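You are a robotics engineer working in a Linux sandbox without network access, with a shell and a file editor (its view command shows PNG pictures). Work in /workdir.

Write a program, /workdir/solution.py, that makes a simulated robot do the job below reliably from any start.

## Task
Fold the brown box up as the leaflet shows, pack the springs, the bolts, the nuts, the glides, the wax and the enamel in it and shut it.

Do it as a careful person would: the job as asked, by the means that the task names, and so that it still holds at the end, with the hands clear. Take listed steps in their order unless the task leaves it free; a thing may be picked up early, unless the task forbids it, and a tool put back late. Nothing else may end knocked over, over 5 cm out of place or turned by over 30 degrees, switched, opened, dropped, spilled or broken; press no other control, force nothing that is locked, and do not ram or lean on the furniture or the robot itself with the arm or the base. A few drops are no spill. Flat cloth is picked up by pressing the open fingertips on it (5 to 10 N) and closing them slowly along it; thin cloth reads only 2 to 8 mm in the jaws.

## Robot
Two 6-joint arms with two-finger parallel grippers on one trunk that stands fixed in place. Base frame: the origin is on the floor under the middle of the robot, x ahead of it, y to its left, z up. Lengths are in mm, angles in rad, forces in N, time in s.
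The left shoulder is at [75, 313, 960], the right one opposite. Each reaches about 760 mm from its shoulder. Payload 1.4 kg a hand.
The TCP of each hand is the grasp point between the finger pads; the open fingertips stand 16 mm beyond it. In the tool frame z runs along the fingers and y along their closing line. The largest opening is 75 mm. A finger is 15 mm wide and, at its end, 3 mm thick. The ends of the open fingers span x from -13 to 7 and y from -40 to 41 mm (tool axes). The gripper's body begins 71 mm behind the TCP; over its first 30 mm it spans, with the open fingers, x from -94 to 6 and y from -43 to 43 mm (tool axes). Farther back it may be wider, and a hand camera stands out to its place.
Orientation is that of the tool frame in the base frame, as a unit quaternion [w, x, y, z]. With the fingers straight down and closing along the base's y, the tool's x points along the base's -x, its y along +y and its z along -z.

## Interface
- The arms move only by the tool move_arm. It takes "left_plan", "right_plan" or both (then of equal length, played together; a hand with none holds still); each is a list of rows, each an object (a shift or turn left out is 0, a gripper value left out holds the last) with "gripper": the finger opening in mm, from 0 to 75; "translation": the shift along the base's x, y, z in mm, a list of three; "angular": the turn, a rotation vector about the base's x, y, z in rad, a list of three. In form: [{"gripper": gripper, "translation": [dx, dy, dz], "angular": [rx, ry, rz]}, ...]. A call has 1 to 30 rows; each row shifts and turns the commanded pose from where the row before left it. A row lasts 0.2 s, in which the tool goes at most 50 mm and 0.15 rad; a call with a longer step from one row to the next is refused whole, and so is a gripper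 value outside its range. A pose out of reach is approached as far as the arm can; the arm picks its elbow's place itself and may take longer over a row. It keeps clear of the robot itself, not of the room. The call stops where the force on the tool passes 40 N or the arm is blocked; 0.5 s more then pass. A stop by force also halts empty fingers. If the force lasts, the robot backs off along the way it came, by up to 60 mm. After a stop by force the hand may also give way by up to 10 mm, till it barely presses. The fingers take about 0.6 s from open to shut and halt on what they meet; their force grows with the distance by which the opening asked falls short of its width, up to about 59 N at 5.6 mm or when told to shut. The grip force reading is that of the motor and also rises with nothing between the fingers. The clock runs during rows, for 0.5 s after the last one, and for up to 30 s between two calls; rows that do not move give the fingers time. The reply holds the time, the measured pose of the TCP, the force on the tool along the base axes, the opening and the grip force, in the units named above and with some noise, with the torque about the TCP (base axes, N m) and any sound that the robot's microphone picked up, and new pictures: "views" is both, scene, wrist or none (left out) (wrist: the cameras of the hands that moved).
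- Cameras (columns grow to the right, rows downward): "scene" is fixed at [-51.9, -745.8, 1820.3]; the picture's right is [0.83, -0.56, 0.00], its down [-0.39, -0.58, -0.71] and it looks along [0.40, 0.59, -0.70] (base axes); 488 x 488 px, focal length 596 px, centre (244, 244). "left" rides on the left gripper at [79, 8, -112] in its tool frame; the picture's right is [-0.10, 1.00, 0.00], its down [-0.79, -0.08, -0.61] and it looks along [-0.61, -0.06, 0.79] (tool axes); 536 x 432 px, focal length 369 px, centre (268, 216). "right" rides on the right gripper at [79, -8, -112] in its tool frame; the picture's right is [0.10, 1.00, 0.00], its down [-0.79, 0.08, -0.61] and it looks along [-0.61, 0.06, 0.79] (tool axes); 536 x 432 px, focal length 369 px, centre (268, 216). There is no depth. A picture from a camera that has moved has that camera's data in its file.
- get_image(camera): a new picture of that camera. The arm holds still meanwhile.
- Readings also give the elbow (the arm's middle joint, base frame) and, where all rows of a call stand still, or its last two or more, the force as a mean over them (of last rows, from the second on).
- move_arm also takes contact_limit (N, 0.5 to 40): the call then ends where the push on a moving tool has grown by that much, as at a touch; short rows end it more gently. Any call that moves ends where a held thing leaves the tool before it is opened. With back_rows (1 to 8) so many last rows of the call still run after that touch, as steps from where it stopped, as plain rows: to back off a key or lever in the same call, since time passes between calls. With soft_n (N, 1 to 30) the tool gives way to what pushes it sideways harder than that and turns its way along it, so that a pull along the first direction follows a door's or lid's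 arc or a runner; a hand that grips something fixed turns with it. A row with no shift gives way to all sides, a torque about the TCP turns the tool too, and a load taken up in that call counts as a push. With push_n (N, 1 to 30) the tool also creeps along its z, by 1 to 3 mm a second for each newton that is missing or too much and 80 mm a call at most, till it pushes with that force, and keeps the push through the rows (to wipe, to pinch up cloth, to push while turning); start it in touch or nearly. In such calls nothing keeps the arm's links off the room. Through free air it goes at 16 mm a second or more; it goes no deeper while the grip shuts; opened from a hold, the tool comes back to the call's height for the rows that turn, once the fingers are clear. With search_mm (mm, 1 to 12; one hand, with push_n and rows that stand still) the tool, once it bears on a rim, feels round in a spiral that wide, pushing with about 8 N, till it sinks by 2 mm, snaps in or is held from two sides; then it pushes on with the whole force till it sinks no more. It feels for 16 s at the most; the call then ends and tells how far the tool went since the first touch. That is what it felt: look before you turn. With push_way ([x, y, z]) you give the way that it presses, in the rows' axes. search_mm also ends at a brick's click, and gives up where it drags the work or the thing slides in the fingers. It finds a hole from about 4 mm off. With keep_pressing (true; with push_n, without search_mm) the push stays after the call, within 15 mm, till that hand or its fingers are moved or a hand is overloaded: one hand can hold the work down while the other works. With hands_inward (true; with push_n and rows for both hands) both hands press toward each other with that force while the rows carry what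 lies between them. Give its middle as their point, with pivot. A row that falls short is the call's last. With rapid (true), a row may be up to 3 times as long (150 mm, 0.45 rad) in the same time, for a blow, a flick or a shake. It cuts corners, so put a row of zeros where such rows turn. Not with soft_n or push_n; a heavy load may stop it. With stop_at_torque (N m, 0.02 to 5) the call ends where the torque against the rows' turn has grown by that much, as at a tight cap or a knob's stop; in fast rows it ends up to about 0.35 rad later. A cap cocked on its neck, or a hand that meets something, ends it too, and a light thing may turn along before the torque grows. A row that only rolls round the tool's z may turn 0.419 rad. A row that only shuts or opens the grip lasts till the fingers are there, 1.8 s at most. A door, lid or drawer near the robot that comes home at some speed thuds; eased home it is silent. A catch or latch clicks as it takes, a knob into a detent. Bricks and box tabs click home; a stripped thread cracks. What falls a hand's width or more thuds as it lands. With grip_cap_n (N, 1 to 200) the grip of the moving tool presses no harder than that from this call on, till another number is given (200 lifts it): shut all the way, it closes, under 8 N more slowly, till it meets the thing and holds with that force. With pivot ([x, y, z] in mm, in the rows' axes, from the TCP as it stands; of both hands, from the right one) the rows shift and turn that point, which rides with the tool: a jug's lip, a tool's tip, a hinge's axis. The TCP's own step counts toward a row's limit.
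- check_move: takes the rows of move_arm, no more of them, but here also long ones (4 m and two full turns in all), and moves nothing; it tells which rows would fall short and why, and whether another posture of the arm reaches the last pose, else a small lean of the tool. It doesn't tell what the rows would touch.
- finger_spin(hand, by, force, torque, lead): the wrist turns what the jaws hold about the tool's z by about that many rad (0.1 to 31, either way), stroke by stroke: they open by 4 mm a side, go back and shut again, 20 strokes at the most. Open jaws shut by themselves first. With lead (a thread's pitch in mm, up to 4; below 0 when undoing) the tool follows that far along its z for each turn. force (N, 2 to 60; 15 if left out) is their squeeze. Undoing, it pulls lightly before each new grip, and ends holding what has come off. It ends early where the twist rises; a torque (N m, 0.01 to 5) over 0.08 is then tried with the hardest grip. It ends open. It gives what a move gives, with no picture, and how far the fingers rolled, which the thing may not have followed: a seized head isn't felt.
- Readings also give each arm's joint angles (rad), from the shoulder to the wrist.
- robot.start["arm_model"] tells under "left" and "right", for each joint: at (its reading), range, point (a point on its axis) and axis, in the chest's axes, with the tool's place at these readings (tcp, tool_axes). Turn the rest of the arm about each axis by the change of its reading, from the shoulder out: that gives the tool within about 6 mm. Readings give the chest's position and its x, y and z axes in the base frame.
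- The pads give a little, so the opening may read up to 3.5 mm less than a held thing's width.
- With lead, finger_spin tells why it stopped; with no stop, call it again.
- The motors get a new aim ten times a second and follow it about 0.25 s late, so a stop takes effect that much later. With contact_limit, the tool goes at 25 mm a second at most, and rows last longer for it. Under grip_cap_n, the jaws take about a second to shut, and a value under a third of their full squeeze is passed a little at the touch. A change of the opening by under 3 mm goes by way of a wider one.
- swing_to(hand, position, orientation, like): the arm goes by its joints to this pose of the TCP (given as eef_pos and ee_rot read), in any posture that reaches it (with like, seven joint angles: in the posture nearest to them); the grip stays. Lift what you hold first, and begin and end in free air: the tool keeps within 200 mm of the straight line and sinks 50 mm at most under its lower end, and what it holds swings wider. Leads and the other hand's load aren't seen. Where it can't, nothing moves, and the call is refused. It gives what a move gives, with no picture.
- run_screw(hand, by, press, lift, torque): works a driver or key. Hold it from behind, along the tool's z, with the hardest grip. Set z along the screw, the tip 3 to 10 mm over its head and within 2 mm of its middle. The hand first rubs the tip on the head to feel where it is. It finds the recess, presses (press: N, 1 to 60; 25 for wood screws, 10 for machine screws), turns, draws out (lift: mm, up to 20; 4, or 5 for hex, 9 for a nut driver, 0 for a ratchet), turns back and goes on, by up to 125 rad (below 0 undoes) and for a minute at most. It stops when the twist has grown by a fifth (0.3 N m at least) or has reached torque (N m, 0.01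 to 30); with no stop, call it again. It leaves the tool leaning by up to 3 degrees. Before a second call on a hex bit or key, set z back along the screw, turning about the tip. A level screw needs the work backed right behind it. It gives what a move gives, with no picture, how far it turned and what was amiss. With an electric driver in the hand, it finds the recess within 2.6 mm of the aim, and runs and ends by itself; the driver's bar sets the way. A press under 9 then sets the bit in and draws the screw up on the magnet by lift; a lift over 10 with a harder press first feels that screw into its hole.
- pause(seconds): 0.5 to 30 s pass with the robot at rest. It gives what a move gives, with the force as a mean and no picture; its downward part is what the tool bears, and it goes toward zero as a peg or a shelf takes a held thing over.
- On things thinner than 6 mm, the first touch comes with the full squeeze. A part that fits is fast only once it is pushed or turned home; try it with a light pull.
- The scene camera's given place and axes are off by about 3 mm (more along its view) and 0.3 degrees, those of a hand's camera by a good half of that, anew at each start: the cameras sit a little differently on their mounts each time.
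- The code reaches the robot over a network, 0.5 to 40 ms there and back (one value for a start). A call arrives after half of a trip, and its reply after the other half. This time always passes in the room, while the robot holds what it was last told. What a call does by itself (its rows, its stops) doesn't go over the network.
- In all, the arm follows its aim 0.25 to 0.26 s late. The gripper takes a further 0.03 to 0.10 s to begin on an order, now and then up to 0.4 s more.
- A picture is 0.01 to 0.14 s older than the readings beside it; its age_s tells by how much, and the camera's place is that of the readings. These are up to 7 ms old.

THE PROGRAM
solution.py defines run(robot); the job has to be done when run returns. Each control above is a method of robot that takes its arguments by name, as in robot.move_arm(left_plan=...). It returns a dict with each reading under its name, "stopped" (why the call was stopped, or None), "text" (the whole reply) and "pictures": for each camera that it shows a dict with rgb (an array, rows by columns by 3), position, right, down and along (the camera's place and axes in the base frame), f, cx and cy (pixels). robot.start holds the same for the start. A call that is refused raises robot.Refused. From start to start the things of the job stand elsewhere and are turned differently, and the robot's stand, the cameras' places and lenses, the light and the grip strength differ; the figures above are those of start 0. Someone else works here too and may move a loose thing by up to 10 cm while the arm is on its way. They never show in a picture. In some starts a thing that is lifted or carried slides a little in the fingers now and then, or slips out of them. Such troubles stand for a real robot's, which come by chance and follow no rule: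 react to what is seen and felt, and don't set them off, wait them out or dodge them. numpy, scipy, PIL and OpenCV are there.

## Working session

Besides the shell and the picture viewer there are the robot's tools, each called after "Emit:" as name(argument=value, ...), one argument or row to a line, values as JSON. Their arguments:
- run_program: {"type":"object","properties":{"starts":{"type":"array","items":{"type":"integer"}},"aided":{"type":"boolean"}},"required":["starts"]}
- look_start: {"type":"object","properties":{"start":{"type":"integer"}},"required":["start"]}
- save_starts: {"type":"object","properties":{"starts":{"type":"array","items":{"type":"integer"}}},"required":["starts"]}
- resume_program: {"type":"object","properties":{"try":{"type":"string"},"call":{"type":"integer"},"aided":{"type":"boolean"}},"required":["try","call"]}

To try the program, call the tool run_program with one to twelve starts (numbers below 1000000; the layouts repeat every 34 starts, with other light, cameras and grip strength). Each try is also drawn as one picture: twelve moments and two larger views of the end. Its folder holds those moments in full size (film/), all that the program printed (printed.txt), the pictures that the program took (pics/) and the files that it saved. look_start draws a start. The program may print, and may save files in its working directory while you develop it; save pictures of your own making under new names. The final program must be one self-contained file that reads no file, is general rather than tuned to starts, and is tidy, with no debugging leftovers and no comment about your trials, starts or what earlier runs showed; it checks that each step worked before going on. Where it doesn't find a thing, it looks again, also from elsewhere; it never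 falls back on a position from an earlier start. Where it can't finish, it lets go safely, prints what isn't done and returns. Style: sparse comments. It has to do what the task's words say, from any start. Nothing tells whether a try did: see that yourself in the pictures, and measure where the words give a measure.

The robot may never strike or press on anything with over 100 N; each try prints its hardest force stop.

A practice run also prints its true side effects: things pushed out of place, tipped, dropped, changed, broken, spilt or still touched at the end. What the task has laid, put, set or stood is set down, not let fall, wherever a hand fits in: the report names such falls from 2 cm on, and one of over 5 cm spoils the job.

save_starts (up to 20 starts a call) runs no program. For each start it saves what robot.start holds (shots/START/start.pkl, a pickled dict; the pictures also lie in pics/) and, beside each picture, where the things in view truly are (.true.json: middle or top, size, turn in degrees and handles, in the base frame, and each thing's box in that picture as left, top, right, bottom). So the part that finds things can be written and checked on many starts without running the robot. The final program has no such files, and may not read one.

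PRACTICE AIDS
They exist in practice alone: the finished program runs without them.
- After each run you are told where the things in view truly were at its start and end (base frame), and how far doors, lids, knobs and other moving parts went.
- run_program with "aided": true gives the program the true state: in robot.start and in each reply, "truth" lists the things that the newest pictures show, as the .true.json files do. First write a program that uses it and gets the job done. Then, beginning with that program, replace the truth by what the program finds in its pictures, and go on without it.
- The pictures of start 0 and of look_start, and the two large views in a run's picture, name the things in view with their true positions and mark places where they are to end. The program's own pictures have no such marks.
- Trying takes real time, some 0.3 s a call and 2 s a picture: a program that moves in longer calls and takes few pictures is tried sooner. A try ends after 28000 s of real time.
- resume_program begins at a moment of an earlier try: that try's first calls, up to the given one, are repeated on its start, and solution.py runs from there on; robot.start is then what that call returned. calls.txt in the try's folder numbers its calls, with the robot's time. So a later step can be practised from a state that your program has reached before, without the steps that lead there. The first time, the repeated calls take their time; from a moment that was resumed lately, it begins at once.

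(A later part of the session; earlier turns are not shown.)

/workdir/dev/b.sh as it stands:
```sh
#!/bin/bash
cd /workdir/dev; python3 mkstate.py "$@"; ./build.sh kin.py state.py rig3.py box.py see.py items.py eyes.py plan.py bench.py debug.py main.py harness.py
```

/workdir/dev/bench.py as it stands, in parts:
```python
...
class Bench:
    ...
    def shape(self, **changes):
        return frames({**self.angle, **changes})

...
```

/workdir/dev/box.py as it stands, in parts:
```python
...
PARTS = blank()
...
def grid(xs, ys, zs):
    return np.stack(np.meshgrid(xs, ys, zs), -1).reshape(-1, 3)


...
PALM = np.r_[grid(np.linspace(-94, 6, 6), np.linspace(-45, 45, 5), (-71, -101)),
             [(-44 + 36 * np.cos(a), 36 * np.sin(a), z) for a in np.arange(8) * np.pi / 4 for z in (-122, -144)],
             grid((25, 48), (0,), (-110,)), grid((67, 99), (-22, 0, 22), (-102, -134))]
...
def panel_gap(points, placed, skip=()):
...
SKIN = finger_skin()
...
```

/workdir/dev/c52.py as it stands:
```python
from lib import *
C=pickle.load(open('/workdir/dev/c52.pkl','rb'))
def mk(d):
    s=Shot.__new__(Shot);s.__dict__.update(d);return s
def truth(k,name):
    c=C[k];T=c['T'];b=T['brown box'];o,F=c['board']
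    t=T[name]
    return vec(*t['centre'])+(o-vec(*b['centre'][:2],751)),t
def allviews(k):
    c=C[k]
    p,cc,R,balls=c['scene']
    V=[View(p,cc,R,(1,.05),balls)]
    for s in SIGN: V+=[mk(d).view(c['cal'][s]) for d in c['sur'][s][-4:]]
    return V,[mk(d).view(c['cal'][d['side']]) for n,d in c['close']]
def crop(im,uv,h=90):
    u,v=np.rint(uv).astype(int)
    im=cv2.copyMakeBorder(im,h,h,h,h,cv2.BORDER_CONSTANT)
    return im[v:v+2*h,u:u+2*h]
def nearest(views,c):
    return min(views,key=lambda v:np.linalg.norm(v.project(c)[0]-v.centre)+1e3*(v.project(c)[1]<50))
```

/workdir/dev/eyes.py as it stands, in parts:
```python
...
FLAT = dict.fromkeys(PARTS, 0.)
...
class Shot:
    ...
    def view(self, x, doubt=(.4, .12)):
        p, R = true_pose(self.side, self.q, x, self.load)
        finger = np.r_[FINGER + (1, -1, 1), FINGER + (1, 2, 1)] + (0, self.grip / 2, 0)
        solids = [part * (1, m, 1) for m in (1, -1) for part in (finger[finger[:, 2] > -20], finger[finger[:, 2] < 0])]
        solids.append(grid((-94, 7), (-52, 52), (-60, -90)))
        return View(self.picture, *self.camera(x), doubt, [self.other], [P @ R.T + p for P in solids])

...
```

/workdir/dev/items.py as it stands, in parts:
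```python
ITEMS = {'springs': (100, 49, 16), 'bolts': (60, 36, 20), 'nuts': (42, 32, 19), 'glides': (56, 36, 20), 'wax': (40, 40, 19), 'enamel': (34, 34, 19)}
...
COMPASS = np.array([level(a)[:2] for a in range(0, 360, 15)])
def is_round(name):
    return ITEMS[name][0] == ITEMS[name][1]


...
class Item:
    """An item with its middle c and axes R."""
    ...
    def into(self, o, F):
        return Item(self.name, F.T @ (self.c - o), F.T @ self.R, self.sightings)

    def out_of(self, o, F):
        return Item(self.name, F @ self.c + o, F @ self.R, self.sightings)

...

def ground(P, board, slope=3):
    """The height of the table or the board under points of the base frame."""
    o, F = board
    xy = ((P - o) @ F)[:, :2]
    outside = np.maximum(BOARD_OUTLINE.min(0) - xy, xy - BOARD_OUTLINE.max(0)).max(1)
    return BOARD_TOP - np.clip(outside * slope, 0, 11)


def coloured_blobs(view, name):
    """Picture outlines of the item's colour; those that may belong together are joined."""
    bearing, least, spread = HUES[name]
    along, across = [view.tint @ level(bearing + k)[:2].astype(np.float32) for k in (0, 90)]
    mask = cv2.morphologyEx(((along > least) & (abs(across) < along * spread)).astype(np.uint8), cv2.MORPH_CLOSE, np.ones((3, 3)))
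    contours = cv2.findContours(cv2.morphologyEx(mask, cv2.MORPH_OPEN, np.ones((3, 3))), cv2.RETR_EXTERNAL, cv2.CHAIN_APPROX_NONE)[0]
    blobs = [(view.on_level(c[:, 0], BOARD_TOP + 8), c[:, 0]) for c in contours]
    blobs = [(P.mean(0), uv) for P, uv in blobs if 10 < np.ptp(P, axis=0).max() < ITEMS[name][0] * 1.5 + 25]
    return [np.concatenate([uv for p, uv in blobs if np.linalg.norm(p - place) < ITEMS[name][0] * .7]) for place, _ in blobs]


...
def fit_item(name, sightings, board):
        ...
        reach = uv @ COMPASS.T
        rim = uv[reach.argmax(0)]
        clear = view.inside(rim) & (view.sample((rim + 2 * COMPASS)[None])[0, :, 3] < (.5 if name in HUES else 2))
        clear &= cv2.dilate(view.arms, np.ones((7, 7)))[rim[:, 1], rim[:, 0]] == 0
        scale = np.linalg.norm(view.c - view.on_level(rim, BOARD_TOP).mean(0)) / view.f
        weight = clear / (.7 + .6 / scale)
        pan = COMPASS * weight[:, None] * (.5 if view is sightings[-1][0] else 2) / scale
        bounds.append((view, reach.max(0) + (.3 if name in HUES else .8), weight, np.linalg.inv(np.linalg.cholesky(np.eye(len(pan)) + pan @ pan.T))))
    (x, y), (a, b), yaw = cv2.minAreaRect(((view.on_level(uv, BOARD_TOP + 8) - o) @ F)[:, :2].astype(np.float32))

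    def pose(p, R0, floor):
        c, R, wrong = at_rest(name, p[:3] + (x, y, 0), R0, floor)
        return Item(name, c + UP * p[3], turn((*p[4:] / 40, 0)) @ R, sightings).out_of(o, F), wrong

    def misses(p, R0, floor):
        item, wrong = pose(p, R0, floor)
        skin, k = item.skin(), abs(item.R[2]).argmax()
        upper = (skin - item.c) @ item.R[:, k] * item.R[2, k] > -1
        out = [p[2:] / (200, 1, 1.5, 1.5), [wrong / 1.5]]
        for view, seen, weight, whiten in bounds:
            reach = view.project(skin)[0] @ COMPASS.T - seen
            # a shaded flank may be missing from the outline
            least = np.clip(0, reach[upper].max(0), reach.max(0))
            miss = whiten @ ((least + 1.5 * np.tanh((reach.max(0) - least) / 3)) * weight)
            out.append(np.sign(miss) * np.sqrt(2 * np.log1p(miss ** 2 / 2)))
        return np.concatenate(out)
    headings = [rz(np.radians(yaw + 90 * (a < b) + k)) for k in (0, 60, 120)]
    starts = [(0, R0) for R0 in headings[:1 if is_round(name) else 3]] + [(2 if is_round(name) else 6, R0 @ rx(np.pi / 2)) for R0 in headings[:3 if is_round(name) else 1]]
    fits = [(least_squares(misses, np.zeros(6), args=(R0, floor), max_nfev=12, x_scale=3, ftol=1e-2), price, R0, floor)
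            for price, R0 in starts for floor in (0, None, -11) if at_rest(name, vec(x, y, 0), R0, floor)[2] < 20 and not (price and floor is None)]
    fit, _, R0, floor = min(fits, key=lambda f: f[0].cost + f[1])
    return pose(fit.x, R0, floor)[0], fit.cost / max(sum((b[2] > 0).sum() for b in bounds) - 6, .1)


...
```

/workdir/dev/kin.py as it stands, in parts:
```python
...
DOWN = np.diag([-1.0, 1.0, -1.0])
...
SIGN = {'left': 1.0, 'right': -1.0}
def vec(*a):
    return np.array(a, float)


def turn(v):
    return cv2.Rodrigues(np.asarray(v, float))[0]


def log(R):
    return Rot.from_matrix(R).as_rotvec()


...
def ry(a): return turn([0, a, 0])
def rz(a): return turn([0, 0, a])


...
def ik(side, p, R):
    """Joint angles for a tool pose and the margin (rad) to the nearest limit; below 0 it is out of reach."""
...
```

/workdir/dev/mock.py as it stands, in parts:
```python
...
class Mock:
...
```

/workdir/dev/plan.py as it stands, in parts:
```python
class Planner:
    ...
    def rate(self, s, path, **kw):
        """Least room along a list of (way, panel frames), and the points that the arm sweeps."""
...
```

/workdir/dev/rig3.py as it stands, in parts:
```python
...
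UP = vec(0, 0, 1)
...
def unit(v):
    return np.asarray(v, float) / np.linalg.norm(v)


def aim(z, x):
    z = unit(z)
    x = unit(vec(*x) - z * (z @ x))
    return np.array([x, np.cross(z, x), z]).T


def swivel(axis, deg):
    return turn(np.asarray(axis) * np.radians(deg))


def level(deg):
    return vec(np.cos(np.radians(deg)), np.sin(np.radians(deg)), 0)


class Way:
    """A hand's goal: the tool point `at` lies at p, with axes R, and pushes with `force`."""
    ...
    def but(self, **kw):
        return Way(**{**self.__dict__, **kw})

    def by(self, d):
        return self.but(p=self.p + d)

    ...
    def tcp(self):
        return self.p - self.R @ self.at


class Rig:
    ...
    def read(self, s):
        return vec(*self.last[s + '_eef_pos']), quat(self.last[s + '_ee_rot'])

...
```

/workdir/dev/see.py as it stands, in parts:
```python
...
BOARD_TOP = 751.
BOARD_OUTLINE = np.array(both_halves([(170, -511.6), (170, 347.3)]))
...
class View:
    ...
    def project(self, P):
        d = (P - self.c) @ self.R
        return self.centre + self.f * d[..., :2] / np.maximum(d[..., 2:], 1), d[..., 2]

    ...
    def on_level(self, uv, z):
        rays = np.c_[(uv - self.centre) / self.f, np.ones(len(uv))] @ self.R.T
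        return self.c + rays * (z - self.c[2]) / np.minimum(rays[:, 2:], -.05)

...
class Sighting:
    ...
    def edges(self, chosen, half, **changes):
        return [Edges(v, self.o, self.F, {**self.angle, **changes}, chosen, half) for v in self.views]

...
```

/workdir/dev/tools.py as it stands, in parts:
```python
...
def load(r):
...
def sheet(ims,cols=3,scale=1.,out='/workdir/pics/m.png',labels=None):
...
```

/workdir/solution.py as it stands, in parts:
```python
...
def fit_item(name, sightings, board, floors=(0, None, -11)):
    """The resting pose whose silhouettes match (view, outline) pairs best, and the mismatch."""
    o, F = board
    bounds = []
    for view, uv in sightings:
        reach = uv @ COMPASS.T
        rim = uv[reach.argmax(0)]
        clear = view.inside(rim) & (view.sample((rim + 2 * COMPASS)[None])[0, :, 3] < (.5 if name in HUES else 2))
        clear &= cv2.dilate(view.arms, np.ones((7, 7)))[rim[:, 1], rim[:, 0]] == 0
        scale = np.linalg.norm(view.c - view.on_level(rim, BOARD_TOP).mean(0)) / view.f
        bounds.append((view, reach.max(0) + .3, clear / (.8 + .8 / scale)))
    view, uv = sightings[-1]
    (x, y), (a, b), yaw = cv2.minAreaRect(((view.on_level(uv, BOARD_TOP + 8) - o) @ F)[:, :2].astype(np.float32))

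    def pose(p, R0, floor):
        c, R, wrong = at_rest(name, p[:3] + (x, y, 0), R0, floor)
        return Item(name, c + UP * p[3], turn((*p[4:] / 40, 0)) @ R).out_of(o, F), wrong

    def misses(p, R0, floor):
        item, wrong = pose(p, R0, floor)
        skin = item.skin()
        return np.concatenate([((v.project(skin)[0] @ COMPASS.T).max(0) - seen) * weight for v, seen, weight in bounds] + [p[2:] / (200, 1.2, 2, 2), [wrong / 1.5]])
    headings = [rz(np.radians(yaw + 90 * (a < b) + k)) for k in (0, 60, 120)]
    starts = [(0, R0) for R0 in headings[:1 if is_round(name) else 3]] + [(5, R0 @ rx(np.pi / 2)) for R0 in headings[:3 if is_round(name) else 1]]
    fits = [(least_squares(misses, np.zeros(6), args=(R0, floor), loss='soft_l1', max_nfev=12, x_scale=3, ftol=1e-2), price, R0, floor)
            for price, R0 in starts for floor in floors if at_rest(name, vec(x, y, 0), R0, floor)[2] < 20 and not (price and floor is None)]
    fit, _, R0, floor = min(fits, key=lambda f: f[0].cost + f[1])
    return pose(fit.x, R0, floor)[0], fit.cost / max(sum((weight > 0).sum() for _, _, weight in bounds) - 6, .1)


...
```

```bash
cd /workdir/dev; python3 - <<'EOF'
s=open('items.py').read()
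s=s.replace('''    (x, y), (a, b), yaw = cv2.minAreaRect(((view.on_level(uv, BOARD_TOP + 8) - o) @ F)[:, :2].astype(np.float32))
''','''    (x, y), (a, b), yaw = cv2.minAreaRect(((view.on_level(uv, BOARD_TOP + 8) - o) @ F)[:, :2].astype(np.float32))
    floors, doubt = ((3,), (200, 6, 5, 5)) if abs(x) < 115 and -350 < y < 105 else ((0, None, -11), (200, 1, 1.5, 1.5))
''').replace("p[2:] / (200, 1, 1.5, 1.5)","p[2:] / doubt").replace("for floor in (0, None, -11) if","for floor in floors if")
a=s.index("def ground"); b=s.index("def coloured_blobs")
s=s[:a]+'''def ground(P, board):
    """The height of the table, the board or the flat card under points of the base frame, with some room at the edges."""
    o, F = board
    xy = ((P - o) @ F)[:, :2]
    outside = np.maximum(BOARD_OUTLINE.min(0) - xy, xy - BOARD_OUTLINE.max(0)).max(1)
    return BOARD_TOP - np.clip(outside * 3 - 6, 0, 11) + 3 * (abs(xy - (0, -140)) < (152, 250)).all(1)


'''+s[b:]
open('items.py','w').write(s)
EOF
cat > pack.py <<'EOF'


# where each item goes if the hand can get there: x, y and turn in the box
SLOTS = {'springs': (-30, 37, 0), 'bolts': (56, -38, 90), 'nuts': (55, 38, 0), 'glides': (-56, -38, 90), 'wax': (0, -18, 0), 'enamel': (0, -58, 0)}
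FINGER_RIM = SKIN.reshape(-1, 5, 2, 3)[::2, ::4].reshape(-1, 3)
PAD = vec(-2, 0, 11)


def fingers(grip):
    rim = FINGER_RIM + (0, grip / 2, 0)
    return np.r_[rim, rim * (1, -1, 1)]


def fits_in(item, slack=0):
    """Whether an item in the box's frame leaves room for the lid, its wings and its flap."""
    skin = item.skin()
    return (skin.min(0)[:2] > vec(-84, -78) - slack).all() and (skin.max(0) < vec(84, 72, 46) + slack * vec(1, .7, .5)).all()


class Tray:
    """The open box and what lies in it as a map of heights, and the places in it for a held item."""

    def __init__(self, rig, name, packed):
        self.rig, self.name, self.known = rig, name, {}
        x, y = np.mgrid[-250:250, -250:250]
        self.height = np.where((abs(x) > 94) | (y > 83) | (y < -86) & (abs(x) > 36), 59, 3).astype(np.float32)
        self.booked = np.zeros_like(self.height)
        for other, (x, y, deg) in SLOTS.items():
            if other in packed:
                self.paint(self.height, packed[other], packed[other].skin()[:, 2].max())
            elif other != name:
                self.paint(self.booked, Item(other, vec(x, y, 0), swivel(UP, deg)), 1)

    def paint(self, plane, item, value):
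        hull = cv2.convexHull(np.rint(item.skin()[:, 1::-1] + 250).astype(np.int32))
        mask = cv2.dilate(cv2.fillConvexPoly(np.zeros(plane.shape, np.uint8), hull, 1), np.ones((7, 7)))
        np.maximum(plane, mask * np.float32(value), out=plane)

    def under(self, plane, spots, points):
        i, j = [np.rint(a[:, :2]).astype(int) @ (500, 1) for a in (spots + 250, points.clip(-160, 160))]
        return plane.ravel()[i[:, None] + j]

    def place(self, s, held, width):
        """The cost and the hand's way of the best place for an item held as given in tool axes, or None."""
        key = s, width, *np.rint(np.r_[held.c / 3, abs(held.R[:, 2]) * 12, held.R[0, 2] * held.R[2, 2] * 12, abs(held.R[1, 0]) * (not is_round(held.name))])
        if key not in self.known:
            self.known[key] = self.search(s, held, width)
        return self.known[key]

    def search(self, s, held, width):
        best = (30, None)
        for pitch in range(-42, 43, 7):
            tilt = held.out_of(0, DOWN @ ry(np.radians(pitch))).tilt()
            price = abs(pitch) / 25 + (tilt / 5 if tilt < (50 if is_round(self.name) else 25) else 14 if tilt > 80 else 99)
            for yaw in range(0, 360, 15) if price < best[0] else ():
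                best = min(best, self.at_turn(s, held, width, swivel(UP, yaw) @ DOWN @ ry(np.radians(pitch)), price), key=lambda b: b[0])
        return best if best[1] else None

    def at_turn(self, s, held, width, R, price):
        rig, item = self.rig, held.out_of(0, R)
        foot = vec(*item.c[:2], item.skin()[:, 2].min())
        body, hand = item.skin() - foot, np.r_[fingers(width + 12), PALM] @ R.T - foot
        low, high = vec(-84, -78) - body.min(0)[:2], vec(84, 72) - body.max(0)[:2]
        corners = grid(*[np.linspace(a, b, 3) for a, b in zip(low, high)], (3,))
        margin = vec(*[ik(s, rig.F @ (p - foot) + rig.o, rig.F @ R)[1] for p in corners]).reshape(3, 3)
        if margin.max() < .1:
            return 99, None
        spots = grid(*[np.linspace(a, b, 25) for a, b in zip(low, high)], (0,))
        blend = np.maximum(0, 1 - abs(np.linspace(0, 2, 25)[:, None] - np.arange(3)))
        margin = (blend @ margin @ blend.T).ravel()
        below = self.under(self.height, spots, body)
        spots[:, 2] = below.max(1)
        borne = (below > spots[:, 2:] - 2).mean(1)
        lift = np.maximum((self.under(self.height, spots, hand) - hand[:, 2]).max(1) - spots[:, 2], 0)
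        cost = price + np.linalg.norm(spots[:, :2] - SLOTS[self.name][:2], axis=1) / 20 + 10 * self.under(self.booked, spots, body).mean(1)
        cost += lift + (spots[:, 2] > 4) * 14 * (1.4 - borne) + np.maximum(.25 - margin, 0) * 30
        cost += 99 * ((margin < .1) | (lift > 8) | (borne < .7) | (spots[:, 2] + body[:, 2].max() > 46))
        k = cost.argmin()
        return cost[k], Way(spots[k] + UP * lift[k] - foot, R, at=(0, 0, 0))


def in_hand(item, w, axis):
    """An item in tool axes, once the jaws have centred it and squared its given axis with them."""
    held = item.into(w.tcp(), w.R)
    a = w.R.T @ axis
    square = turn(np.cross(a, (0, 1, 0)) * np.sign(a[1]))
    return Item(item.name, held.c * (1, 0, 1), square @ held.R)


def grasps(item, height_under):
    """Ways of putting the open fingers round an item: cost, way, the item's axis between them and its width."""
    k = abs(item.R[2]).argmax()
    if is_round(item.name):
        axes = [(item.R @ level(deg), item.half[0]) for deg in range(0, 360, 20)] + [(item.R[:, 2] * m, item.half[2]) for m in (1, -1)]
    else:
        axes = [(item.R[:, j] * m, item.half[j]) for j in range(3) for m in (1, -1)]
    for axis, half in axes:
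        if half > 31 or abs(axis[2]) > .65:
            continue
        lean = np.degrees(np.arcsin(abs(axis[2])))
        for follow in (1, .5) if lean > 8 else (0,):
            y = unit(axis * (1, 1, follow))
            upright = aim(y * y[2] - UP, np.cross(UP, y))
            for pitch in (0, -14, 14, -28, 28, -40, 40):
                for spare in (13, 8):
                    w = Way(item.c, upright @ ry(np.radians(pitch)), min(75, 2 * (half + spare)), at=PAD)
                    P = np.r_[fingers(w.grip), fingers(2 * half)] @ w.R.T + w.tcp()
                    lift = max(0, (height_under(P) + 3 - P[:, 2]).max() / -upright[2, 2])
                    if lift < (item.half[2] - 1 if k == 2 else 6):
                        cost = lift * .8 + abs(pitch) / 12 + lean * (1.2 - follow) / 4 + (13 - w.grip / 2 + half) * .7
                        yield cost, w.by(-upright[:, 2] * lift), axis, 2 * half


def backed(w, mm):
    return w.by(-w.R[:, 2] * mm)


def raised(w, mm):
    """The way moved up, square to its closing line."""
    return w.by(unit(UP - w.R[:, 1] * w.R[2, 1]) * mm)


class Packer(Bench):
    def height_under(self, P):
        return ground(P @ self.rig.F.T + self.rig.o, self.board) - self.rig.o[2]

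    def standing(self):
        return {name: frame for name, frame in self.shape().items() if name.split()[0] in ('near', 'far', 'front', 'top', 'inner') and 'wing' not in name}

    def choose(self, name, tray, keep=None):
        """The best grasp from which the item can also be put in the box: hand, way, axis and width. keep is a grasp to stay near."""
        rig, item = self.rig, self.loose[name].into(self.rig.o, self.rig.F)
        planner, walls, best = self.planner(name), self.standing(), (40, None)
        options = [(cost + (np.linalg.norm(log(w.R @ keep[1].R.T)) * 8 + 9 * (s != keep[0]) if keep else 0), s, w, axis, width)
                   for cost, w, axis, width in grasps(item, self.height_under) for s in SIGN if ik(s, rig.F @ w.tcp() + rig.o, rig.F @ w.R)[1] > 0]
        for cost, s, w, axis, width in sorted(options, key=lambda o: o[0]):
            if cost + 1 > best[0]:
                break
            room = planner.rate(s, [(w, walls), (backed(w, 40).but(grip=75), walls), (backed(w, 90).but(grip=75), walls)])[0]
            room = min(room, panel_gap(fingers(w.grip) @ w.R.T + w.tcp(), walls) - 3)
            cost += max(0, 12 - room) * .7
            if room > 0 and cost + 1 < best[0]:
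                place = tray.place(s, in_hand(item, w, axis), width)
                if place and cost + place[0] < best[0]:
                    best = cost + place[0], (s, w, axis, width)
                    note = f'cost {cost:.1f}+{place[0]:.1f} room {room:.0f}'  #D
        if best[1]: print('  choose', name, best[1][0], note, 'z', best[1][1].R[:, 2] * 57, 'x', best[1][1].R[:, 0], best[1][1].grip, best[1][3])  #D
        return best[1]
EOF
sed -i 's/bench.py debug.py/bench.py pack.py debug.py/' b.sh; ./b.sh
cat > truthitems.py <<'EOF'
import json,glob
def shot(k):
    T={}
    for f in glob.glob(f'/workdir/shots/{k}/pics/*.true.json'):
        for t in json.load(open(f))['things']: T[t['name']]=t
    b=T['brown box']
    return pickle.load(open(f'/workdir/shots/{k}/start.pkl','rb')),T,vec(*b['centre'][:2],751),rz(np.radians(b['yaw']+180))
def true_item(t,O,F):
    c=vec(*t['centre']);R=rz(np.radians(t['yaw']))
    p=(F.T@(c-O))[:2]
    beyond=np.r_[BOARD_OUTLINE.min(0)-p,p-BOARD_OUTLINE.max(0)]
    out=F@vec(*COMPASS[(12,18,0,6)[beyond.argmax()]],0)
    return Item(t['name'],c,turn(np.cross(UP,out)*np.radians(t['tilt']))@R)
FOLDED={**FLAT,**{n:90. for n in PARTS if n.split()[0] in ('near','far','front','top','inner') and 'wing' not in n}}
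EOF
cat > d4.py <<'EOF'
exec(open('mock.py').read());exec(open('truthitems.py').read())
for k in map(int,sys.argv[1:]):
    S,T,O,F=shot(k);job=Packer(Mock(S));job.board=job.rig.o,job.rig.F=O,F;job.angle=dict(FOLDED)
    job.loose={n:true_item(T[n],O,F) for n in ITEMS if n in T}
    print('start',k,O[:2])
    for n in list(job.loose):
        t=time.time();tray=Tray(job.rig,n,job.packed);g=job.choose(n,tray);it=job.loose[n].into(O,F)
        if g:
            s,w,axis,width=g;h=in_hand(it,w,axis);c,p=tray.place(s,h,width);put=h.out_of(p.tcp(),p.R);job.packed[n]=put
            print(f'      tilt {it.tilt():.0f} ->',put.c,f'tilt {put.tilt():.0f} yaw {np.degrees(np.arctan2(put.R[1,0],put.R[0,0]))%180:.0f} z',p.R[:,2]*57,f'{time.time()-t:.1f}s')
        else: print('  NONE',n,job.loose[n].c,it.c,T[n]['yaw'],T[n]['tilt'],f'{time.time()-t:.1f}s')
        del job.loose[n]
EOF
time python3 d4.py 0 14
```

```text
start 0 [489. 143.]
  choose springs left cost 11.9+3.9 room 10 z [ 25.7  26.1 -43.7] x [-0.5 -0.5 -0.6] 75 49.0
      tilt 10 -> [-28.8  35.2  21.3] tilt 12 yaw 15 z [ 31.6   8.5 -46.7] 0.2s
  choose bolts left cost 1.2+2.2 room 15 z [ 12.2   6.5 -55.3] x [-0.9 -0.5 -0.2] 62.0 36.0
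      tilt 0 -> [ 44.9 -32.6  13. ] tilt 0 yaw 150 z [ 11.9  -6.9 -55.3] 0.8s
  choose nuts left cost 0.4+0.9 room 15 z [  8.1  -3.2 -56.3] x [-0.4 -0.9 -0. ] 58.0 32.0
      tilt 23 -> [54.6 37.6 12.6] tilt 0 yaw 15 z [ 19.7   5.3 -53.2] 0.3s
  choose glides right cost 5.7+3.8 room 15 z [ 26.7   0.9 -50.3] x [-0.9 -0.  -0.5] 75 56.0
      tilt 0 -> [-42.  -55.2  13. ] tilt 0 yaw 180 z [  0.   26.8 -50.3] 0.5s
  choose wax right cost 4.1+9.9 room 15 z [ 12.6 -23.6 -50.3] x [-0.4  0.8 -0.5] 66.0 40.0
      tilt 0 -> [-42.7 -53.4  32.5] tilt 0 yaw 130 z [ 13.4  23.2 -50.3] 3.8s
  choose enamel right cost 3.9+19.1 room 15 z [ 36.6  -0.1 -43.7] x [-0.8  0.  -0.6] 60.0 34.0
      tilt 85 -> [  5.8 -59.1  21. ] tilt 83 yaw 105 z [ 25.8   6.9 -50.3] 2.0s
start 14 [449. 136.]
  NONE springs [632. 454. 756.] [183. 318.   5.] -84.0 16 0.1s
  choose bolts left cost 2.7+0.8 room 15 z [ -7.2 -14.1 -54.8] x [ 0.9 -0.5  0. ] 62.0 36.0
      tilt 18 -> [ 53.3 -32.9  13.6] tilt 1 yaw 60 z [ -3.5  -6.  -56.6] 0.8s
  choose nuts left cost 0.0+0.1 room 15 z [  0.   0. -57.] x [-0.5 -0.9  0. ] 68.0 42.0
      tilt 0 -> [53.  39.2 12.5] tilt 0 yaw 150 z [  0.   0. -57.] 0.4s
  choose glides right cost 1.2+2.3 room 15 z [ 13.8   0.5 -55.3] x [-1.  -0.  -0.2] 62.0 36.0
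      tilt 0 -> [-55.  -36.2  16.3] tilt 7 yaw 0 z [ 20.4   0.  -53.2] 1.2s
  choose wax right cost 1.8+4.2 room 15 z [  7.9  11.3 -55.3] x [-0.6 -0.8 -0.2] 66.0 40.0
      tilt 0 -> [  0.  -16.4  17. ] tilt 14 yaw 96 z [ 18.9  18.9 -50.3] 4.3s
  choose enamel right cost 4.1+9.9 room 15 z [ 23.4  13.  -50.3] x [-0.8 -0.4 -0.5] 60.0 34.0
      tilt 0 -> [ -5.6 -61.   19.1] tilt 0 yaw 15 z [ -6.9  25.8 -50.3] 3.8s
real	0m19.011s
user	0m18.969s
sys	0m0.092s
```

```bash
cd /workdir/dev; export OMP_NUM_THREADS=1 OPENBLAS_NUM_THREADS=1; (python3 d4.py 0 1 2 3 4 5 6 7 8 9 > /tmp/a.txt &  python3 d4.py 10 11 12 13 14 15 16 17 18 19 > /tmp/b.txt; wait); cat /tmp/a.txt /tmp/b.txt > /tmp/c.txt; python3 - <<'EOF'
import re
L=open('/tmp/c.txt').read().splitlines()
n=0
for i,l in enumerate(L):
    if l.startswith('start'): st=l
    m=re.search(r'cost ([\d.]+)\+([\d.]+)',l)
    n+=bool(m)
    if 'NONE' in l: print(st,l)
    elif m and (float(m[1])>11 or float(m[2])>9): print(st,l[9:],'|',L[i+1].strip())
print(n)
EOF
```

```text
start 0 [489. 143.] springs left cost 11.9+3.9 room 10 z [ 25.7  26.1 -43.7] x [-0.5 -0.5 -0.6] 75 49.0 | tilt 10 -> [-28.8  35.2  21.3] tilt 12 yaw 15 z [ 31.6   8.5 -46.7] 0.3s
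start 0 [489. 143.] wax right cost 4.1+9.9 room 15 z [ 12.6 -23.6 -50.3] x [-0.4  0.8 -0.5] 66.0 40.0 | tilt 0 -> [-42.7 -53.4  32.5] tilt 0 yaw 130 z [ 13.4  23.2 -50.3] 4.3s
start 0 [489. 143.] enamel right cost 3.9+19.1 room 15 z [ 36.6  -0.1 -43.7] x [-0.8  0.  -0.6] 60.0 34.0 | tilt 85 -> [  5.8 -59.1  21. ] tilt 83 yaw 105 z [ 25.8   6.9 -50.3] 1.3s
start 1 [410.  52.] enamel right cost 5.6+15.4 room 15 z [-26.6   3.3 -50.3] x [-0.9  0.1  0.5] 60.0 34.0 | tilt 29 -> [  0.  -64.2  20.7] tilt 85 yaw 11 z [ -6.9  25.8 -50.3] 3.4s
start 2 [460. 152.] wax right cost 4.1+11.5 room 15 z [  2.3 -26.7 -50.3] x [-0.1  0.9 -0.5] 66.0 40.0 | tilt 0 -> [-42.2  28.6  30.9] tilt 7 yaw 135 z [ 23.1  23.1 -46.7] 5.1s
start 2 [460. 152.]   NONE enamel [ 394. -347.  760.] [ -66. -499.    9.] 178.0 0 6.2s
start 3 [501.  48.] wax right cost 0.0+9.2 room 15 z [  0.   0. -57.] x [0. 1. 0.] 66.0 40.0 | tilt 22 -> [-47.9 -35.1  32.8] tilt 1 yaw 145 z [ 19.7   5.3 -53.2] 23.4s
start 6 [448. 172.] wax right cost 0.0+10.9 room 15 z [  0.   0. -57.] x [ 0.2 -1.   0. ] 66.0 40.0 | tilt 0 -> [  0.  -16.2  24.4] tilt 35 yaw 135 z [ 23.1  23.1 -46.7] 5.3s
start 7 [360.  38.]   NONE nuts [183. 248. 759.] [-177.  210.    8.] -155.0 24 0.2s
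start 9 [510.  47.] wax right cost 4.1+10.1 room 15 z [ -6.5 -26.  -50.3] x [ 0.2  0.9 -0.5] 66.0 40.0 | tilt 0 -> [ 32.  -25.9  32.5] tilt 0 yaw 80 z [ 23.2  13.4 -50.3] 7.9s
start 13 [460. 102.] wax right cost 0.0+10.1 room 15 z [  0.   0. -57.] x [-0.2 -1.   0. ] 66.0 40.0 | tilt 0 -> [-58.7 -35.1  32.5] tilt 0 yaw 30 z [  0.   0. -57.] 9.8s
start 14 [449. 136.]   NONE springs [632. 454. 756.] [183. 318.   5.] -84.0 16 0.0s
start 14 [449. 136.] enamel right cost 4.1+9.9 room 15 z [ 23.4  13.  -50.3] x [-0.8 -0.4 -0.5] 60.0 34.0 | tilt 0 -> [ -5.6 -61.   19.1] tilt 0 yaw 15 z [ -6.9  25.8 -50.3] 5.0s
start 15 [460. 102.] enamel right cost 4.5+10.6 room 15 z [ 11.3   5.7 -55.6] x [-0.4  0.9  0. ] 60.0 34.0 | tilt 27 -> [-61.1 -31.7  33.9] tilt 5 yaw 10 z [ -3.5   6.  -56.6] 28.7s
start 16 [410.  52.] enamel right cost 3.8+15.0 room 15 z [-26.8   0.4 -50.3] x [-0.9  0.   0.5] 60.0 34.0 | tilt 37 -> [  0.  -62.   20.6] tilt 86 yaw 3 z [  0.   20.4 -53.2] 4.8s
start 17 [360. 152.] springs left cost 12.7+0.9 room 3 z [  9.7   9.8 -55.3] x [-0.7 -0.7 -0.2] 75 49.0 | tilt 10 -> [-29.4  35.4  11. ] tilt 0 yaw 15 z [ 19.7   5.3 -53.2] 0.5s
start 17 [360. 152.] enamel right cost 1.8+12.4 room 15 z [ -4.3 -13.1 -55.3] x [ 0.3  0.9 -0.2] 60.0 34.0 | tilt 0 -> [-44.3  20.8  30.5] tilt 7 yaw 110 z [ 10.2  17.7 -53.2] 13.4s
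start 18 [497. 150.]   NONE springs [640. 472. 759.] [154.2 316.8   8. ] -81.0 0 0.0s
start 18 [497. 150.] glides right cost 13.6+4.1 room 15 z [ 36.6  15.4 -40.9] x [-0.8  0.2 -0.6] 62.0 36.0 | tilt 37 -> [-49.5 -36.5  18.7] tilt 12 yaw 30 z [ 23.2  13.4 -50.3] 0.5s
start 18 [497. 150.] wax right cost 1.2+18.3 room 15 z [  2.9  13.5 -55.3] x [0.2 0.9 0.2] 66.0 40.0 | tilt 0 -> [-5.2 -3.  24.4] tilt 49 yaw 135 z [ 23.1  23.1 -46.7] 6.0s
start 18 [497. 150.] enamel right cost 4.1+13.4 room 15 z [ -4.2 -26.4 -50.3] x [ 0.1  0.9 -0.5] 60.0 34.0 | tilt 0 -> [ 27.6 -46.   34.5] tilt 7 yaw 175 z [ 23.1  23.1 -46.7] 11.9s
start 19 [461.  96.] bolts left cost 13.0+2.7 room 1 z [ 28.9  22.6 -43.7] x [-0.6 -0.5 -0.6] 62.0 36.0 | tilt 0 -> [ 53.2 -41.   15.6] tilt 5 yaw 0 z [ 32.7   0.  -46.7] 0.3s
115
```

```bash
cd /workdir/dev; python3 - <<'EOF'
s=open('pack.py').read()
s=s.replace("def __init__(self, rig, name, packed):\n        self.rig, self.name, self.known = rig, name, {}","def __init__(self, rig, item, packed):\n        self.rig, self.name, self.on_edge, self.known = rig, item.name, item.tilt() > 60, {}")
s=s.replace("elif other != name:","elif other != item.name:").replace("else 14 if tilt > 80 else 99","else 16 if tilt > 80 and self.on_edge else 99")
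s=s.replace("if cost + 1 > best[0]:\n                break","if cost + 1 > best[0] or best[1] and len(tray.known) > 12:\n                break")
open('pack.py','w').write(s)
EOF
./b.sh; cat > d4.py <<'EOF'
exec(open('mock.py').read());exec(open('truthitems.py').read())
import io,contextlib
from tools import sheet
def one(k):
    S,T,O,F=shot(k);job=Packer(Mock(S));job.board=job.rig.o,job.rig.F=O,F;job.angle=dict(FOLDED)
    job.loose={n:true_item(T[n],O,F) for n in ITEMS if n in T}
    im=np.full((240,240,3),60,np.uint8);px=lambda P:np.rint(np.c_[120-P[:,1],120-P[:,0]]).astype(np.int32)
    cv2.polylines(im,[px(grid((-100,100),(-95,88),(0,))[[0,1,3,2]])],True,(200,150,80),2);out=''
    for n,col in zip(ITEMS,[(230,230,230),(60,120,255),(255,220,0),(0,200,80),(255,60,60),(200,80,255)]):
        t=time.time();it=job.loose[n].into(O,F);tray=Tray(job.rig,it,job.packed)
        with contextlib.redirect_stdout(io.StringIO()) as f: g=job.choose(n,tray)
        if g:
            s,w,axis,width=g;h=in_hand(it,w,axis);c,p=tray.place(s,h,width);put=h.out_of(p.tcp(),p.R);job.packed[n]=put
            if c>11 or time.time()-t>10: out+=f'{k} {f.getvalue()[9:45]} tilt {it.tilt():.0f} -> {put.c} tilt {put.tilt():.0f} z {p.R[:,2]*57} {time.time()-t:.1f}s\n'
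            cv2.polylines(im,[cv2.convexHull(px(put.skin()))],True,col,1+(put.skin()[:,2].min()>12))
            P=fingers(width+12);P=P[P[:,2]>0]@p.R.T+p.tcp()
            for u in px(P): im[u[1],u[0]]=col
            cv2.putText(im,f'{put.tilt():.0f}',tuple(px(put.c[None])[0]+(-6,4)),0,.35,col)
        else: out+=f'{k} NONE {n} {job.loose[n].c} {it.c} {T[n]["yaw"]} {T[n]["tilt"]}\n'
        del job.loose[n]
    return im,f'{k} {O[:2]}',out
from multiprocessing import Pool
R=Pool(2).map(one,range(20));print(''.join(r[2] for r in R));sheet([r[0] for r in R],5,1.2,labels=[r[1] for r in R])
EOF
export OMP_NUM_THREADS=1 OPENBLAS_NUM_THREADS=1; time python3 d4.py
```

```text
multiprocessing.pool.RemoteTraceback: 
"""
Traceback (most recent call last):
  File "/workdir/dev/d4.py", line 10, in one
    t=time.time();it=job.loose[n].into(O,F);tray=Tray(job.rig,it,job.packed)
                     ~~~~~~~~~^^^
KeyError: 'glides'
"""

The above exception was the direct cause of the following exception:

Traceback (most recent call last):
  File "/workdir/dev/d4.py", line 23, in <module>
    R=Pool(2).map(one,range(20));print(''.join(r[2] for r in R));sheet([r[0] for r in R],5,1.2,labels=[r[1] for r in R])
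KeyError: 'glides'

real	2m16.720s
user	4m23.321s
sys	0m0.308s
```

View /workdir/pics/m.png

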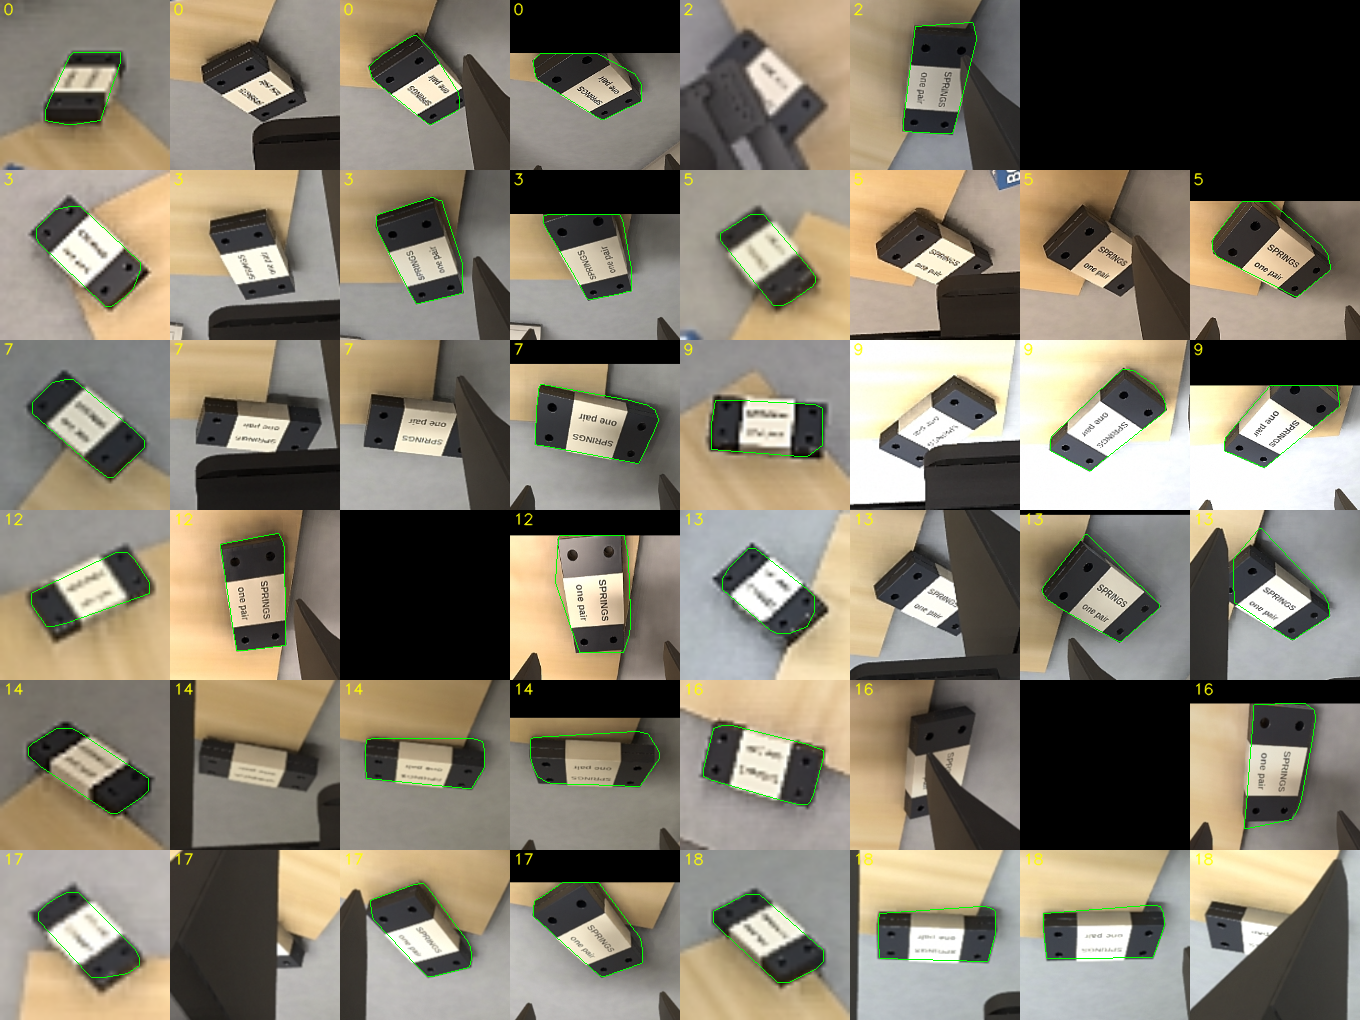

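```bash
cd /workdir/dev; sed -i 's/len(tray.known) > 12/len(tray.known) > 6/' pack.py; ./b.sh; python3 - <<'EOF'
s=open('d4.py').read()
s=s.replace("        t=time.time();it=","        if n not in job.loose: job.loose[n]=Item(n,vec(O[0],O[1]-450,761),np.eye(3))\n        t=time.time();it=")
s=s.replace("def one(k):","if len(sys.argv)>1: SLOTS.update(eval(sys.argv[1]))\ndef one(k):")
open('d4.py','w').write(s)
EOF
export OMP_NUM_THREADS=1 OPENBLAS_NUM_THREADS=1; time python3 d4.py "dict(springs=(50,20,90),bolts=(-52,45,0),nuts=(0,50,90),glides=(-50,-5,0),wax=(15,-55,0),enamel=(-45,-58,0))"
```

```text
0 NONE enamel [ 682. -265.  757.] [ 193. -408.    6.] -92.0 85
2 wax right cost 0.0+11.1 room 12 z [  tilt 0 -> [ 20.6 -57.   21.5] tilt 28 z [ 25.8   6.9 -50.3] 6.1s
7 NONE nuts [183. 248. 759.] [-177.  210.    8.] -155.0 24
14 NONE springs [632. 454. 756.] [183. 318.   5.] -84.0 16
16 enamel right cost 8.5+11.4 room 10 z tilt 37 -> [-38.2 -59.5  22.6] tilt 49 z [  3.6 -13.3 -55.3] 4.5s
18 NONE springs [640. 472. 759.] [154.2 316.8   8. ] -81.0 0

real	2m12.503s
user	4m0.317s
sys	0m0.341s
```

View /workdir/pics/m.png

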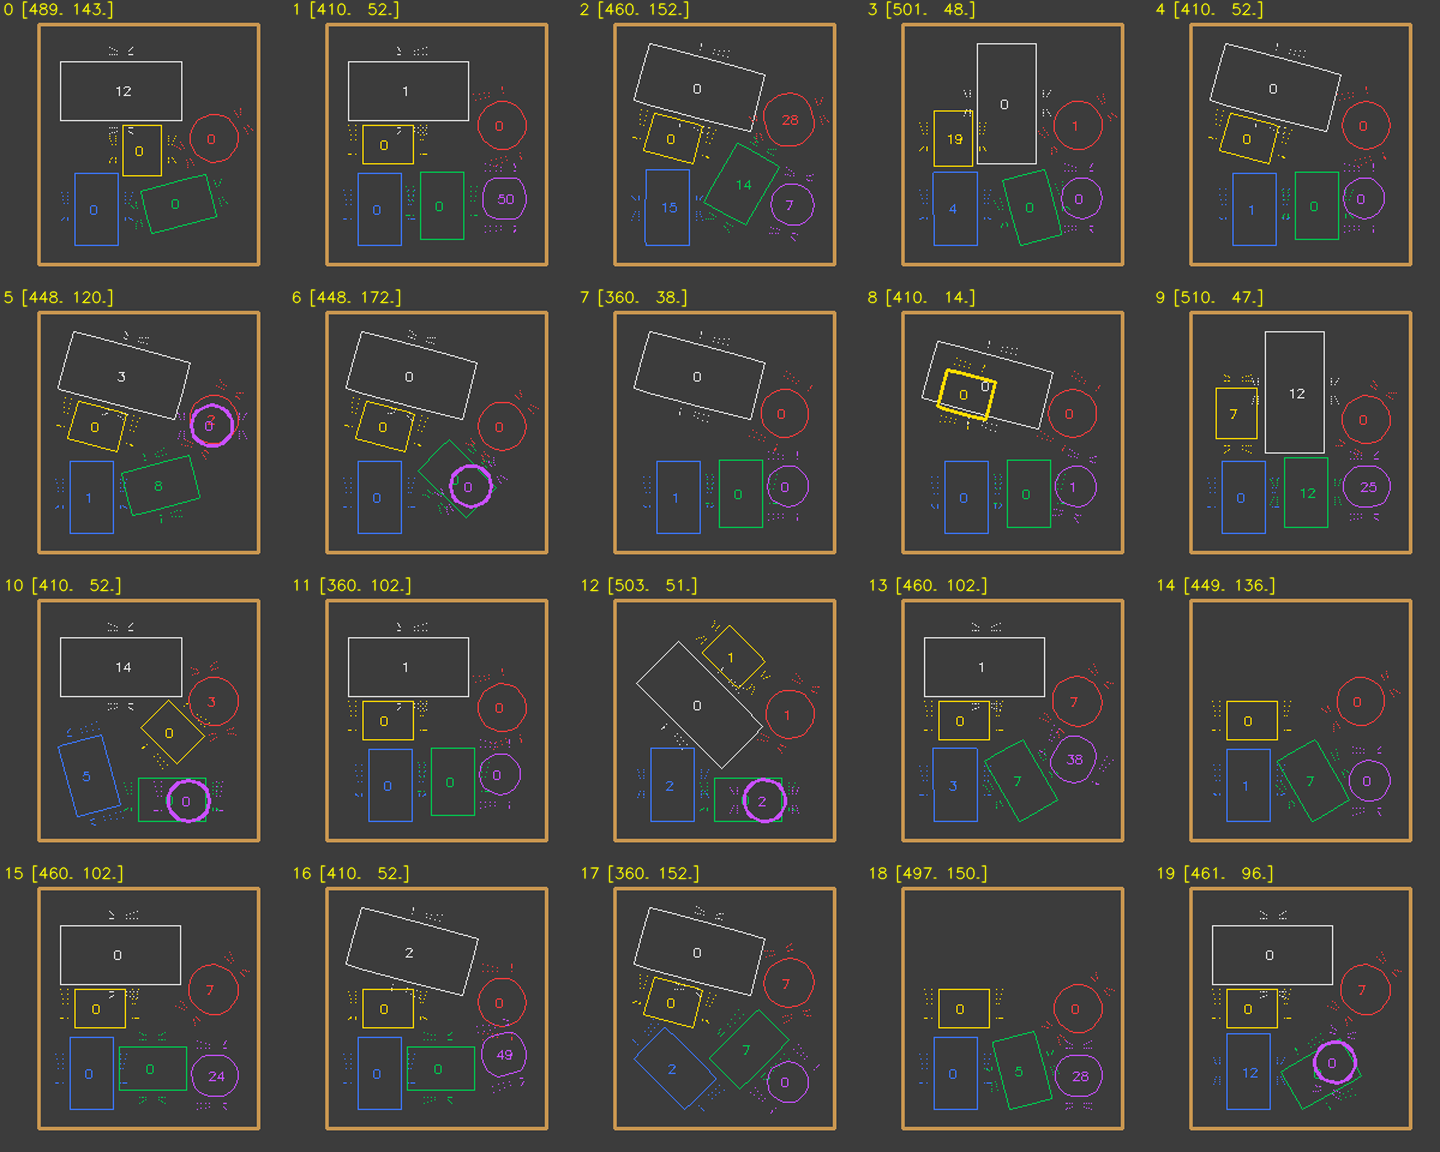

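```bash
cd /workdir/dev; cat > t24.py <<'EOF'
from c52 import *
ims=[];lab=[]
for k,name in ((7,'nuts'),(14,'springs'),(18,'springs')):
    V,W=allviews(k);c,t=truth(k,name)
    v=V[0];uv=v.project(c)[0];ims.append(cv2.resize(crop(v.rgb,uv,72),(432,432),interpolation=cv2.INTER_CUBIC));lab.append(k)
    for v in [nearest(V[1:],c),nearest(W,c)]:
        ims.append(v.rgb);lab.append(k)
sheet(ims,3,.9,labels=lab)
EOF
python3 t24.py
```

```text
(no output)
```

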